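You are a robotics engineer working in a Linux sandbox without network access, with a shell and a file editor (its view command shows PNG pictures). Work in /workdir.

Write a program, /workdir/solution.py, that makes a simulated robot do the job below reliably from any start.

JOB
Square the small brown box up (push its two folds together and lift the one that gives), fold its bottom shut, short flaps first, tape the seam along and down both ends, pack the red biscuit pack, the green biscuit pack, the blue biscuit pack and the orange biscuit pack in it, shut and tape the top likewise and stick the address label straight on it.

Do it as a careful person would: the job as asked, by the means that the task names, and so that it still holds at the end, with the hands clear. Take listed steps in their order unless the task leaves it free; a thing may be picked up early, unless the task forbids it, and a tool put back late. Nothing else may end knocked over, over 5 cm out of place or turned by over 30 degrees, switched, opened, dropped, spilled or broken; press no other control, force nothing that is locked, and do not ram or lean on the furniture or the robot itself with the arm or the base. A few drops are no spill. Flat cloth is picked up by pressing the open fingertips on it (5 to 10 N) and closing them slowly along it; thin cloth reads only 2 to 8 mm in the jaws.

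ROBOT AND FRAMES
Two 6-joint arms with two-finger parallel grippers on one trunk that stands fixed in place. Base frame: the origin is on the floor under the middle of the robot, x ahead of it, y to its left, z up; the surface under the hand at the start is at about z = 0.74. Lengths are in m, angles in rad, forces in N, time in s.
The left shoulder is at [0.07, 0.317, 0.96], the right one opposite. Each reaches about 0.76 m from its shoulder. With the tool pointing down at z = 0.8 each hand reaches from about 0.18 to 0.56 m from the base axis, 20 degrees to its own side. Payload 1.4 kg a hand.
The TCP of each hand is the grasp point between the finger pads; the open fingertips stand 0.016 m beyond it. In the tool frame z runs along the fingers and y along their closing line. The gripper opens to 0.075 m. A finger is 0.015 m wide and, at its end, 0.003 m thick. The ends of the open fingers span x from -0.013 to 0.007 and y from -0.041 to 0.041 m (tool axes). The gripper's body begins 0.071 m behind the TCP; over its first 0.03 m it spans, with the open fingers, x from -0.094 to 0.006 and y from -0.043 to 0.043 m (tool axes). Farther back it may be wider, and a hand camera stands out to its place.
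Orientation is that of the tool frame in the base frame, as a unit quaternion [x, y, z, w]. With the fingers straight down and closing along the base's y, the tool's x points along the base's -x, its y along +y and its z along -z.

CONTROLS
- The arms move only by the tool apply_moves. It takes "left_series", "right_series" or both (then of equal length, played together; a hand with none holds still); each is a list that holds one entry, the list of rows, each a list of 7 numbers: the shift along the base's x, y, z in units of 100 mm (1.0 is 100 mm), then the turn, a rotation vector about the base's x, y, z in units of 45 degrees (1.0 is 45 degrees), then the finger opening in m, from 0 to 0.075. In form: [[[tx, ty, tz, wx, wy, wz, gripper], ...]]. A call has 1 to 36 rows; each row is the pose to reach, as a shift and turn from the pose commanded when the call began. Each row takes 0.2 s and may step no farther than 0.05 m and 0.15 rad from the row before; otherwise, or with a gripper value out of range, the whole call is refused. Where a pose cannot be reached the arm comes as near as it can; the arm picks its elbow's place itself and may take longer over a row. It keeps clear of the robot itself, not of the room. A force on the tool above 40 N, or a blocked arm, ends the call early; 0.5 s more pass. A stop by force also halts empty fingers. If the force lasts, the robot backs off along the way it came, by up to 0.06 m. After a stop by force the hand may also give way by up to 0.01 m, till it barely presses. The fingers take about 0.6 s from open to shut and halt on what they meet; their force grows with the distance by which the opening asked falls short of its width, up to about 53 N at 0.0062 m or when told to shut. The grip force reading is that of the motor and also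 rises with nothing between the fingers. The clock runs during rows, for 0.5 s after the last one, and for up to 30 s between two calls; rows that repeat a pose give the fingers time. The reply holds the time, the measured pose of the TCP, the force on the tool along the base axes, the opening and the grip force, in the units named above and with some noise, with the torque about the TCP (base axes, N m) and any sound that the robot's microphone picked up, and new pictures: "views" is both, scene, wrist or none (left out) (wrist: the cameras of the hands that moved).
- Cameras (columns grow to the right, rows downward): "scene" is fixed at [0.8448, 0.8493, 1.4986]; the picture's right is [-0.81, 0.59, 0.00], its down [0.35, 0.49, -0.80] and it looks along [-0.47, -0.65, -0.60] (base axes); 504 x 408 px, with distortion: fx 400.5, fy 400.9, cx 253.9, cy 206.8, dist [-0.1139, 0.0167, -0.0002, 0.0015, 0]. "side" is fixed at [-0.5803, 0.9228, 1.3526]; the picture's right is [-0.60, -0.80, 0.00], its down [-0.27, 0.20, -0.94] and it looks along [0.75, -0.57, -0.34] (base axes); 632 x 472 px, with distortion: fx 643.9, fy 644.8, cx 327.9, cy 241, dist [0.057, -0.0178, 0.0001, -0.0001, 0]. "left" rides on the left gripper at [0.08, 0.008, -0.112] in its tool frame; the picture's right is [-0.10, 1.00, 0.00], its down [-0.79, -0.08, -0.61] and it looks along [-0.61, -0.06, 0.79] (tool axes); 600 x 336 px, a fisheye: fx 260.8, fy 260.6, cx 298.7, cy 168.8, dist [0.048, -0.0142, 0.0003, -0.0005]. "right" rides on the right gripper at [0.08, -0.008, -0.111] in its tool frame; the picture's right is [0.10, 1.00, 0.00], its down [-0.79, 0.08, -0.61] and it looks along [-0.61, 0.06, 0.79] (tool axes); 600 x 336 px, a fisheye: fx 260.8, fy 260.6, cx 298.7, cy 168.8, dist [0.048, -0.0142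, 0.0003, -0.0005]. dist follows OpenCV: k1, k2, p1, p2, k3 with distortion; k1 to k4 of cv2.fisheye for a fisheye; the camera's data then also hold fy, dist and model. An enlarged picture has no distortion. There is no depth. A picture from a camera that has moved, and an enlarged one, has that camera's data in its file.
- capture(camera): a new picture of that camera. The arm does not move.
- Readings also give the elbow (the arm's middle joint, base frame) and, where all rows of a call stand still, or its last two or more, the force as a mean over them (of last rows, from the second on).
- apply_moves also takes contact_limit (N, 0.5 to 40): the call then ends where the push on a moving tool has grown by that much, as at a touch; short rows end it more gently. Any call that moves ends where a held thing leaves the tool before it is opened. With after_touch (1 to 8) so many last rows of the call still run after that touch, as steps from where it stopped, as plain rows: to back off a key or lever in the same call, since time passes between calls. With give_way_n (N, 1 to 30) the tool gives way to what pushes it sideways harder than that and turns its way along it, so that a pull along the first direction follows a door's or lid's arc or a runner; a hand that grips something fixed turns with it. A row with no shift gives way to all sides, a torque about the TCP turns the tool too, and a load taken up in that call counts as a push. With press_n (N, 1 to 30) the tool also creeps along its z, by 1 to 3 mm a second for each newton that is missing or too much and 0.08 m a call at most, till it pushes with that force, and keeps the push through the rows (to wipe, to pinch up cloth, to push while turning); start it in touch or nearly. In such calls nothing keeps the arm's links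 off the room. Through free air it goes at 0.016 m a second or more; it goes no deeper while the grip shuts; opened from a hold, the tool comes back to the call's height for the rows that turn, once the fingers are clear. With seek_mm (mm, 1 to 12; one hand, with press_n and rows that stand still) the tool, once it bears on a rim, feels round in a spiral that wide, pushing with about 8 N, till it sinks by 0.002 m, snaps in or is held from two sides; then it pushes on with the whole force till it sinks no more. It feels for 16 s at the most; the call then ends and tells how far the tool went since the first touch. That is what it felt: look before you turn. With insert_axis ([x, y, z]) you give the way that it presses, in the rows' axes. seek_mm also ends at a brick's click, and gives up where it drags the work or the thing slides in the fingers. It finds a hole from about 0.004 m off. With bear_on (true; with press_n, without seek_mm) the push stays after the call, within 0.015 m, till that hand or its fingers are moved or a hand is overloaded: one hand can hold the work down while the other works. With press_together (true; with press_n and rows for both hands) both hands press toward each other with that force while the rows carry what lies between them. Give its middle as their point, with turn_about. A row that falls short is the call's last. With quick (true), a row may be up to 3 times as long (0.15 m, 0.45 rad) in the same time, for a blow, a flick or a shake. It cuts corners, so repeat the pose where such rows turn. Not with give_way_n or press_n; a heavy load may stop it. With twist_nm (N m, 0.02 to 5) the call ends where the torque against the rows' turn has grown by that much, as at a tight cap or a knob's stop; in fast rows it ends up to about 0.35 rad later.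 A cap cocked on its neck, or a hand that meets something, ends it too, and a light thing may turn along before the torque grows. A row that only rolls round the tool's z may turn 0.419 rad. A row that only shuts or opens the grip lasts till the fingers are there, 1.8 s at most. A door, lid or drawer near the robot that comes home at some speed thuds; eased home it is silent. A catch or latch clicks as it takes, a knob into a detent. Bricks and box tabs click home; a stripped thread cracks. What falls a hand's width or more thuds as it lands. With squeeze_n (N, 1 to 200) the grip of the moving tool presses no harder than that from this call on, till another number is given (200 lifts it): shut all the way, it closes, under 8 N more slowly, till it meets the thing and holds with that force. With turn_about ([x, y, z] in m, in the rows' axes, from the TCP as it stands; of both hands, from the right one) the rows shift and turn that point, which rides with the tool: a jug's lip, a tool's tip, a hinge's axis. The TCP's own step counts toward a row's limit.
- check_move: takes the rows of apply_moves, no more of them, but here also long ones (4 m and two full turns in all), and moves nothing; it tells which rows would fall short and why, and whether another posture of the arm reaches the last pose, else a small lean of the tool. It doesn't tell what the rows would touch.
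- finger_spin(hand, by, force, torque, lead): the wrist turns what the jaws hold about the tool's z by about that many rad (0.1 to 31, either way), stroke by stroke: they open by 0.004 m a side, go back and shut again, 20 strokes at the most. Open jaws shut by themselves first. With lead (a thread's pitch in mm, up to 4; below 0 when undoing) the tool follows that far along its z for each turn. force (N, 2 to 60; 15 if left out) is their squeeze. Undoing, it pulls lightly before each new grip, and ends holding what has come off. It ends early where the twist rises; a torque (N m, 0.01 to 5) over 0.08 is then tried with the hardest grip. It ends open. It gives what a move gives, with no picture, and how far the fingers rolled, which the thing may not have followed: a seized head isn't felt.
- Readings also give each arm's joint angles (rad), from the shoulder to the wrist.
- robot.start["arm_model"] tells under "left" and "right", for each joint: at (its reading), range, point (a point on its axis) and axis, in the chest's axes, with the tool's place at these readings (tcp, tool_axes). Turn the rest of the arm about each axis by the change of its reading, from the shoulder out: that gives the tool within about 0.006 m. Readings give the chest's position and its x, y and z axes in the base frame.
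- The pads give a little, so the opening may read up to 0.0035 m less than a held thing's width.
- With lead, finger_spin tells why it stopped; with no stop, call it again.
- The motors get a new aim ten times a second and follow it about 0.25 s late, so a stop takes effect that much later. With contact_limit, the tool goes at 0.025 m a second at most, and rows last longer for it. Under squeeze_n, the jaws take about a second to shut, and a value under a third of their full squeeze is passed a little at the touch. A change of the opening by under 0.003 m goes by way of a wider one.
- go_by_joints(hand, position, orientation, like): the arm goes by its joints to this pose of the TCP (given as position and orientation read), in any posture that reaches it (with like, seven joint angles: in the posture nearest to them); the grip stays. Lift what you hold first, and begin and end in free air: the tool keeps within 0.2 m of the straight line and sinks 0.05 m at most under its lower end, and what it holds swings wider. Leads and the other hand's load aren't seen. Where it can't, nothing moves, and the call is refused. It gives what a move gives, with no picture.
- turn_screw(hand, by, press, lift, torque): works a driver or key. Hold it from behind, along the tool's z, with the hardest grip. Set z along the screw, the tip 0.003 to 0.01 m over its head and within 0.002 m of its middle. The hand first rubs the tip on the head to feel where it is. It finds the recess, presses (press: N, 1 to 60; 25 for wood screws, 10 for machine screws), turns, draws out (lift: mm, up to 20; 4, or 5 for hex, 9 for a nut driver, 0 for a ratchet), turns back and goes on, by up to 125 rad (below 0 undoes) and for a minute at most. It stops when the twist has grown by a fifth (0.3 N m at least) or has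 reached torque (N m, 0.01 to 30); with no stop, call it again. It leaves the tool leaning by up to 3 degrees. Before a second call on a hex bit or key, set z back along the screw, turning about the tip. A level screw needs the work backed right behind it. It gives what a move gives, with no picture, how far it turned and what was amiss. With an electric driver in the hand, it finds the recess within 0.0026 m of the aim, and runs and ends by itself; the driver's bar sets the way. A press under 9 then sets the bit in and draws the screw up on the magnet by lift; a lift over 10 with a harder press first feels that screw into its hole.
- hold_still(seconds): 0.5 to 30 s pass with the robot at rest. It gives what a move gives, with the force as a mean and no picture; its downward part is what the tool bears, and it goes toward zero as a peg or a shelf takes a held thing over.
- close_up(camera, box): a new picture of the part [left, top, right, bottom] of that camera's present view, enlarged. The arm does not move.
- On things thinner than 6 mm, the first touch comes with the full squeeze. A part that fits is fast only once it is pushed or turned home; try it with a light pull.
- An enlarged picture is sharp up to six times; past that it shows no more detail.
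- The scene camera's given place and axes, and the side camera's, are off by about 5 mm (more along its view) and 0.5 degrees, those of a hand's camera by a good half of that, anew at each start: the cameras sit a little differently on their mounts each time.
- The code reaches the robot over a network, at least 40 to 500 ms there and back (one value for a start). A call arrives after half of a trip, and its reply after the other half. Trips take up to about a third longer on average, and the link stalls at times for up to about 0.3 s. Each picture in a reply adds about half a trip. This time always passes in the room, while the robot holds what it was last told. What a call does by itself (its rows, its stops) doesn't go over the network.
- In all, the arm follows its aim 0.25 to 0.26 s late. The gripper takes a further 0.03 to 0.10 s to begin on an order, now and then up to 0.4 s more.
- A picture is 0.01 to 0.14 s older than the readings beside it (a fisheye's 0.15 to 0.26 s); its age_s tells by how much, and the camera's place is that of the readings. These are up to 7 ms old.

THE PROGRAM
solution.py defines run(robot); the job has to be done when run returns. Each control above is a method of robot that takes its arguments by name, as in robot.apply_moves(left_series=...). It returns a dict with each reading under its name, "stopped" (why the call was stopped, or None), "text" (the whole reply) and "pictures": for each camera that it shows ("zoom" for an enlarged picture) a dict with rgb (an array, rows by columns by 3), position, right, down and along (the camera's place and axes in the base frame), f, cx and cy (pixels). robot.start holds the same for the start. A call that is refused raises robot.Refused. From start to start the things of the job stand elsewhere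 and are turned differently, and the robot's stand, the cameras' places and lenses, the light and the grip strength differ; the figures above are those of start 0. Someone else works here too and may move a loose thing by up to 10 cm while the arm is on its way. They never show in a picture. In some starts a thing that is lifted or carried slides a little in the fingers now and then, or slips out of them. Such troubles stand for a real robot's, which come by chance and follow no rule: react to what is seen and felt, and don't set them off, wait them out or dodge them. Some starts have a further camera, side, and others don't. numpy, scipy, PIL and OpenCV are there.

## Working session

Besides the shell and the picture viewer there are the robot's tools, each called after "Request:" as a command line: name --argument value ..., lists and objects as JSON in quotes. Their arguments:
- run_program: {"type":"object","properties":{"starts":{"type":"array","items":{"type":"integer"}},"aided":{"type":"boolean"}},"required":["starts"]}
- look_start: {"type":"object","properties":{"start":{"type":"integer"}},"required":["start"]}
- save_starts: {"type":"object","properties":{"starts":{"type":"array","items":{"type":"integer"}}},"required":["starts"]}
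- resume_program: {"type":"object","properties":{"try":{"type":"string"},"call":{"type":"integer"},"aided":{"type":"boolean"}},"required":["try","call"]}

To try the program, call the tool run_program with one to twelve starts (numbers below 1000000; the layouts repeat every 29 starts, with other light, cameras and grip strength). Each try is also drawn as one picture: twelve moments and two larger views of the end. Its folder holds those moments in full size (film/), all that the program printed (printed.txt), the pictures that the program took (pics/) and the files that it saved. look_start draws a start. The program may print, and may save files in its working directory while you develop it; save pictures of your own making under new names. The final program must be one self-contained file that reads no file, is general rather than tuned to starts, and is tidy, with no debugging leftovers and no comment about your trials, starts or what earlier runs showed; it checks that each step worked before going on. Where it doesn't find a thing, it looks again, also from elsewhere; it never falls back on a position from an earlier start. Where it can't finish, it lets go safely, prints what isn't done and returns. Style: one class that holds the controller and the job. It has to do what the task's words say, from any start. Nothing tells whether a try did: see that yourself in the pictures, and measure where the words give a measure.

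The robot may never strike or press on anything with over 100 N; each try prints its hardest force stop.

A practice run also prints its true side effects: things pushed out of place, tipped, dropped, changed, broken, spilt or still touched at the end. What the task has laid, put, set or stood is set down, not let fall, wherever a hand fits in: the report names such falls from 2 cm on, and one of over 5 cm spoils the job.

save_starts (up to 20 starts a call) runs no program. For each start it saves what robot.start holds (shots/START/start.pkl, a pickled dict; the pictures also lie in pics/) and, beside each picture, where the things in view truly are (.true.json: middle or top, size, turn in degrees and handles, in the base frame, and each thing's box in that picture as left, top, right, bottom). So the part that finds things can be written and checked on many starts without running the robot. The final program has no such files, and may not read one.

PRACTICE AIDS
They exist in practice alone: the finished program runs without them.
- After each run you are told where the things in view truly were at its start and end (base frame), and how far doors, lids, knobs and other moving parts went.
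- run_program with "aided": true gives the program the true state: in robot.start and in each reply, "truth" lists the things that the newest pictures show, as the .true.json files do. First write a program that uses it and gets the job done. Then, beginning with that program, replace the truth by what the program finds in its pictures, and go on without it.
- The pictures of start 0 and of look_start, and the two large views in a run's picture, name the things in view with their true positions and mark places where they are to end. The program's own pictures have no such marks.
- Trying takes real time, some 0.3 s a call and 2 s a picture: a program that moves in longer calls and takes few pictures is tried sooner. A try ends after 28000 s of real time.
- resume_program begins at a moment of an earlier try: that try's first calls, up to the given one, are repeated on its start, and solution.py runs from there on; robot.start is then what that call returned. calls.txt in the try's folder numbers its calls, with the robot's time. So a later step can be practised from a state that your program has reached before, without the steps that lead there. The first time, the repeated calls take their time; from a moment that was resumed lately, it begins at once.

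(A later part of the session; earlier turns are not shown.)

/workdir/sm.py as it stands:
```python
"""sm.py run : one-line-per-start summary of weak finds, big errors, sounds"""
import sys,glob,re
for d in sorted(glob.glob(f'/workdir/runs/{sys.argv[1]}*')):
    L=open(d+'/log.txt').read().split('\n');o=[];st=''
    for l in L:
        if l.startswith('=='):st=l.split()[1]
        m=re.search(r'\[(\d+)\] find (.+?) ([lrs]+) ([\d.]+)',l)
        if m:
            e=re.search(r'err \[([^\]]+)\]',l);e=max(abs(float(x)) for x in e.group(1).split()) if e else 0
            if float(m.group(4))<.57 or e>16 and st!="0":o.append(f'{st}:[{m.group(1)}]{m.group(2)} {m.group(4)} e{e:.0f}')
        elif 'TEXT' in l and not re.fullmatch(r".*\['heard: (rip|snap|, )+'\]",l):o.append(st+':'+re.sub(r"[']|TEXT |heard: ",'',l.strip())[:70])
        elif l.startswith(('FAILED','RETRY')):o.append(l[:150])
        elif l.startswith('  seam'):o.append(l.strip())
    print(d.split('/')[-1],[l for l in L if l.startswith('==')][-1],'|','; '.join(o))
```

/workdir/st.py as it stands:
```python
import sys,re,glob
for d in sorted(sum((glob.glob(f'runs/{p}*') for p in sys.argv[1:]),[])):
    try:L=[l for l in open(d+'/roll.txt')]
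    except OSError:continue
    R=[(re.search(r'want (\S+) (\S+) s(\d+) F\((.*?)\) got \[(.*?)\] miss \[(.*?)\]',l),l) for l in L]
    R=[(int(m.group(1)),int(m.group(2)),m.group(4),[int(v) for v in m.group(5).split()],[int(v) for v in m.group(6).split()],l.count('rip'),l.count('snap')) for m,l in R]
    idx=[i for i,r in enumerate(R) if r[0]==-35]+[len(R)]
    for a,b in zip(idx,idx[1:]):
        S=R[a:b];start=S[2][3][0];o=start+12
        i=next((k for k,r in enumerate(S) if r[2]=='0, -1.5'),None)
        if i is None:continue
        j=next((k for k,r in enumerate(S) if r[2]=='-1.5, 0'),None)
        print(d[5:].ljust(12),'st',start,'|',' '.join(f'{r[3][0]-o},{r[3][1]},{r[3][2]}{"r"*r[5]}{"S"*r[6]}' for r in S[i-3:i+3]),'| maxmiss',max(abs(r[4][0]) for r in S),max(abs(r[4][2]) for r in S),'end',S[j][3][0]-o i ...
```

```bash
cd /workdir; python3 sm.py 073 | cut -c1-1500 | sed 's/stopped in row/row/g; s/the commanded pose is now the measured one//g'; python3 st.py 073 | cut -c1-130
```

```text
073_start18 == end call 643 t=1219 | 0:[8]orange 0.00 e221; seam True taped True rrrrrrrrrrrs; 9:[323]green 0.84 e17; 9:[326]green 0.87 e22; 9:[329] ["left hand out of reach, approached as far as the arm can: row ; RETRY [329] a pose is out of reach pack:1522 grab_pack:1454 close_on:745 go:307; 9:[339]green 0.00 e48; 9:[359]green 0.00 e11; 13:[504]gun 0.66 e18; seam True taped True rrrrrrrrrrrs
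073_start41 == end call 685 t=1155 | seam True taped True rrrrrrrrrrrrs; 10:[382] [the left forearm leant on something, up to 4 N]; 10:[383] [the left forearm leant on something, up to 5 N]; RETRY [505] injected stuck seal:1399 tape_seam:131 tape_seam:1327 roll:135; 13:[530]box 0.00 e26; 13:[530]box 0.00 e26; 13:[530]box 0.00 e26; seam True taped True rrrrrrrrrrrrs
073_start42 == end call 606 t=1005 | seam True taped True rrrrrrrrrrrs; 13:[468]gun 0.65 e17; 13:[522]gun 0.66 e18; seam True taped True rrrrrrrrrrrs
073_start43 == 13 shut and tape the top call 550 t=1173 | RETRY [192] injected stuck seal:1399 tape_seam:131 tape_seam:1319 roll:135; 5:[217]box 0.00 e10; 5:[217]box 0.00 e10; 5:[217]box 0.56 e8; seam True taped True rrrrrrrrrrrrs; RETRY [402] missed the green pack:1522 grab_pack:1454 close_on:747; 10:[475]blue 0.65 e36; 11:[502]box 0.00 e109; 11:[506]box 0.00 e109; 11:[531]orange 0.00 e19; 11:[537]orange 0.56 e102; 11:[537]orange 0.00 e15; RETRY [622] the roller is stuck seal:1399 tape_seam:131 tape_seam:1325 roll:133; 13:[647]box 0.00 e13; 13:[647]box 0.55 e8; 13:[647]box 0.00 e13; RETRY [690] the roller is stuck seal:1399 tape_seam:131 tape_seam:1325 roll:133; 13:[715]box 0.00 e9; 13:[715]box 0.00 e9; 13:[715]box 0.55 e8; 13:[715]box 0.56 e8; RETRY [758] the roller is stuck seal:1399 tape_seam:131 tape_seam:1325 roll:133; 13:[783]box 0.00 e9; 13:[783]box 0.55 e4; 13:[783]box 0.00 e9; 13:[783]box 0.00 e9; 13:[783]box 0.00 e9; RETRY [826] the roller is stuck seal:1399 tape_seam:131 tape_seam:1325 roll:133; FAILED RuntimeError('giving up after four tries') ['attempt:1654']
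073_start44 == end call 640 t=1270 | 3:[137]gun 0.00 e13; 3:[141]gun 0.00 e11; seam True taped True rrrrrrrrrrrrs; seam True taped True rrrrrrrrrrrrrs
073_start45 == end call 1011 t=1551 | RETRY [149] the blank does not slide into place square:892 slide:888; 1:[161]box 0.00 e71; RETRY [251] the blank does not slide into place square:892 slide:888; 1:[263]box 0.00 e71; RETRY [353] the blank does not slide into place square:892 slide:888; 1:[365]box 0.00 e71; seam True taped True rrrrrrrrrrrs; RETRY [829] injected stuck seal:1399 tape_seam:131 tape_seam:1345 roll:135; 13:[854]box 0.00 e3; 13:[854]box 0.00 e3; 13:[854]box 0.00 e3; seam True taped True rrrrrrrrrrs
073_start46 == end call 656 t=1122 | RETRY [172] the gun lies out of this grip's way fetch_gun:130 fetch_gun:1273 grab_gun:1222 come_to:106; seam True taped True rrrrrrrrrrrs; seam True taped True rrrrrrrrrrrs
073_start47 == 1 square the box up call 53 t=121 | 0:[4]gun 0.00 e102; 1:[81]box 0.57 e73; 1:[86]box 0.61 e71; 1:[88] ["right hand out of reach, approached as far as the arm can: row ; RETRY [88] a pose is out of reach square:892 slide:886 drag:866 both:311; 1:[100]box 0.00 e71; 1:[105]box 0.56 e72; 1:[110]box 0.61 e71; 1:[112] ["right hand out of reach, approached as far as the arm can: row; RETRY [112] a pose is out of reach square:892 slide:886 drag:866 both:311; 1:[124]box 0.00 e71; 1:[129]box 0.58 e61; 1:[134]box 0.63 e146; 1:[139]box 0.00 e146; 1:[144]box 0.00 e146; 1:[155]box 0.63 e143; 1:[160]box 0.00 e143; 1:[165]box 0.55 e145; 1:[174]box 0.00 e99; 1:[179]box 0.00 e99; 1:[190]box 0.00 e99; RETRY [190] cannot find the box square:892 slide:876 come_to:106 come_to:697; 1:[202]box 0.00 e99; 1:[202]box 0.00 e99; 1:[207]box 0.00 e99; 1:[207]box 0.00 e99; RETRY [207] cannot find the box has_become:802 review:799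; FAILED RuntimeError('giving up after four tries') ['attempt:1654']
073_start60 == end call 701 t=1203 | RETRY [210] injected stuck seal:1399 tape_seam:131 tape_seam:1333 roll:135; 5:[235]box 0.56 e2; seam True taped True rrrrrrrrrrrrs; 10:[436]blue 0.58 e22; seam True taped True rrrrrrrrrrrs
073_start62 == 16 stick the label on call 565 t=1007 | seam True taped True rrrrrrrrrrrrs; 10:[370] [the left forearm leant on something, up to 5 N]; 10:[371] [the left forearm leant on something, up to 5 N]; seam True taped True rrrrrrrrrrrs; 16:[572] [row 3 (right hand): the force on the tool passed its; RETRY [572] row 3 (right hand): the force on the tool passed its limit  label:1604 take_label:1569 go:307 move:83; 16:[583]label 0.00 e268; 16:[588]feeder 0.00 e127; 16:[592]feeder 0.00 e127; 16:[603]feeder 0.57 e132; 16:[606]feeder 0.00 e132; 16:[610]feeder 0.00 e132; 16:[621]feeder 0.57 e132; 16:[624]feeder 0.00 e132; 16:[628]feeder 0.00 e132; 16:[639]feeder 0.59 e132; 16:[642]feeder 0.00 e132; 16:[646]feeder 0.56 e132; 16:[663]label 0.00 e426; RETRY [663] the label is not on the box label:1607; 16:[674]label 0.00 e426; 16:[679]feeder 0.00 e132; 16:[683]feeder 0.59 e132; 16:[700]label 0.00 e425; RETRY [700] the label is not on the box label:1607; 16:[711]label 0.00 e425; 16:[716]feeder 0.00 e132; 16:[720]feeder 0.56 e132; 16:[737]label 0.00 e425; RETRY [737] the label is not on the box label:1607; FAILED RuntimeError('giving up after four tries') ['attempt:1654']
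073_start64 == 9 pack the green pack call 356 t=574 | seam True taped True rrrrrrrrrrrrs; 9:[366] [row 5 (left hand): the held thing left the tool; the; RETRY [366] row 5 (left hand): the held thing left the tool; the comman pack:1526 go:307 move:83 move:303; 9:[379]green 0.00 e33; 9:[379]green 0.00 e30; 9:[379]green 0.00 e30; 9:[385]green 0.00 e33; 9:[385]green 0.00 e30; 9:[385]green 0.55 e16; 9:[388]green 0.00 e16; 9:[395]green 0.55 e35; 9:[398]green 0.00 e35; 9:[402]green 0.55 e22; 9:[412]green 0.00 e8; 9:[416]green 0.00 e8; 9:[424]green 0.00 e30; 9:[430]green 0.63 e32; 9:[430]green 0.66 e26; 9:[430]green 0.00 e10; RETRY [430] the green pack does not lie in the box pack:1547; 9:[440]green 0.00 e26; 9:[444]green 0.60 e24; 9:[447]green 0.00 e24; 9:[451]green 0.00 e24; 9:[462]green 0.00 e24; RETRY [462] cannot find the green pack:1522 grab_pack:1452 come_to:106 come_to:697; 9:[472]green 0.00 e24; 9:[476]green 0.00 e24; 9:[487]green 0.00 e24; RETRY [487] cannot find the green pack:1522 grab_pack:1452 come_to:106 come_to:697; FAILED RuntimeError('giving up after four tries') ['attempt:1654']
073_start65 == end call 600 t=1076 | seam True taped True rrrrrrrrrrrrs; seam True taped True rrrrrrrrrrrs
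073_start18  st -5 | -13,15,-4 9,23,0 14,20,6 20,20,3 28,17,-2r 35,19,-2 | maxmiss 12 8 end 239
073_start18  st -3 | -17,26,3 11,27,0 16,19,6 18,19,4 30,17,-5r 36,17,-3 | maxmiss 13 10 end 239
073_start41  st -7 | -18,28,1 15,20,-3 19,20,4 19,19,4 33,17,-5r 34,18,-2 | maxmiss 11 10 end 238
073_start41  st -10 | -15,27,3 10,22,1 14,19,6 19,17,3 29,15,-2r | maxmiss 7 5 end None
073_start41  st -10 | -16,25,1 9,25,1 16,17,4 19,17,3 27,15,-3r 34,16,-1 | maxmiss 12 10 end 237
073_start42  st -9 | -19,27,1 8,20,0 18,19,5 21,20,3 31,17,-4r 35,18,-4 | maxmiss 10 8 end 237
073_start42  st -12 | -17,25,3 9,25,-1 16,20,7 19,20,5 31,19,-4r 35,20,-3 | maxmiss 9 9 end 241
073_start43  st -9 | -19,30,4 10,19,1 18,19,5 21,18,3 24,16,-1r 34,16,-1 | maxmiss 13 9 end 237
073_start44  st -10 | -17,21,-1 10,20,1 16,19,4 18,18,3 27,16,-1r 36,17,-3 | maxmiss 14 11 end 237
073_start44  st -8 | -15,22,2 9,27,-1 17,18,5r 20,18,3 27,15,-3r 35,15,-3 | maxmiss 13 13 end 237
073_start45  st -8 | -17,28,3 11,26,3 17,26,4 21,25,3 31,25,-5r 34,25,-4 | maxmiss 12 8 end 243
073_start45  st -9 | -18,26,2 12,25,-1 15,20,3 18,19,3 25,17,-2r 35,18,-2r | maxmiss 13 9 end 241
073_start45  st -10 | -16,22,-1 12,22,1 15,19,4 17,19,4 26,17,-1r 36,17,-2r | maxmiss 14 8 end 240
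073_start46  st -8 | -16,27,1 10,24,2 21,17,2r 21,17,2 29,15,-2r 35,15,-2 | maxmiss 9 8 end 236
073_start46  st -8 | -19,22,0 8,28,2 18,18,4 20,16,3 29,15,-2r 36,15,-3 | maxmiss 10 9 end 237
073_start60  st -5 | -17,27,-1 13,22,-2 19,20,4 21,19,3 29,17,-4r 36,17,-2 | maxmiss 11 4 end None
073_start60  st -5 | -17,22,-1 10,20,0 18,20,5 19,19,5 28,17,-3r 36,18,-3 | maxmiss 12 10 end 237
073_start60  st -4 | -21,27,2 12,23,-1 16,20,4 16,19,4 28,17,-3r 36,17,-2 | maxmiss 11 10 end 239
073_start62  st -7 | -14,24,0 11,21,0 19,18,4 20,18,3 31,16,-4r 35,16,-2 | maxmiss 12 11 end 237
073_start62  st -10 | -14,24,1 8,27,-2 15,19,7 18,19,5 28,17,-2r 37,17,-4 | maxmiss 13 10 end 240
073_start64  st -11 | -16,29,2 10,22,1 20,21,4r 21,19,3 33,18,-5r 36,18,-3 | maxmiss 10 10 end 243
073_start65  st -9 | -16,20,-2 10,22,2 16,19,3 20,18,2 33,16,-6r 37,16,-3 | maxmiss 8 10 end 237
073_start65  st -11 | -20,28,3 12,23,-1 18,19,4 18,18,5 29,17,-2r 35,17,-2 | maxmiss 10 10 end 238
```

```bash
cd /workdir && ls && wc -l src/*.py
```

```text
__pycache__
body.py
build.sh
cal0.pkl
cal0.py
cal2.pkl
clr.py
design.pkl
dev.py
ds.py
ed.py
err.pkl
full.sh
hand.py
jfit.py
job.py
kin.py
l.sh
lay.py
lib.py
mock.py
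mont.py
mv.py
old
packer.py
packopt.py
pics
reach.py
reach2.py
refit.py
res.sh
runs
shots
show.py
sm.py
solution.py
src
st.py
start0
stroke045.py
t_cal.py
t_cal2.py
t_design.py
t_err.py
t_find.py
t_fing.py
t_gun.py
t_reg.py
t_reg2.py
t_room.py
tr.py
v.sh
vis.py
  329 src/10_base.py
   55 src/20_vision.py
   85 src/25_shapes.py
  130 src/30_fit.py
  154 src/35_find.py
  100 src/40_start.py
  173 src/50_box.py
  153 src/60_flaps.py
  228 src/70_tape.py
  214 src/80_pack.py
   76 src/90_run.py
 1697 total
```

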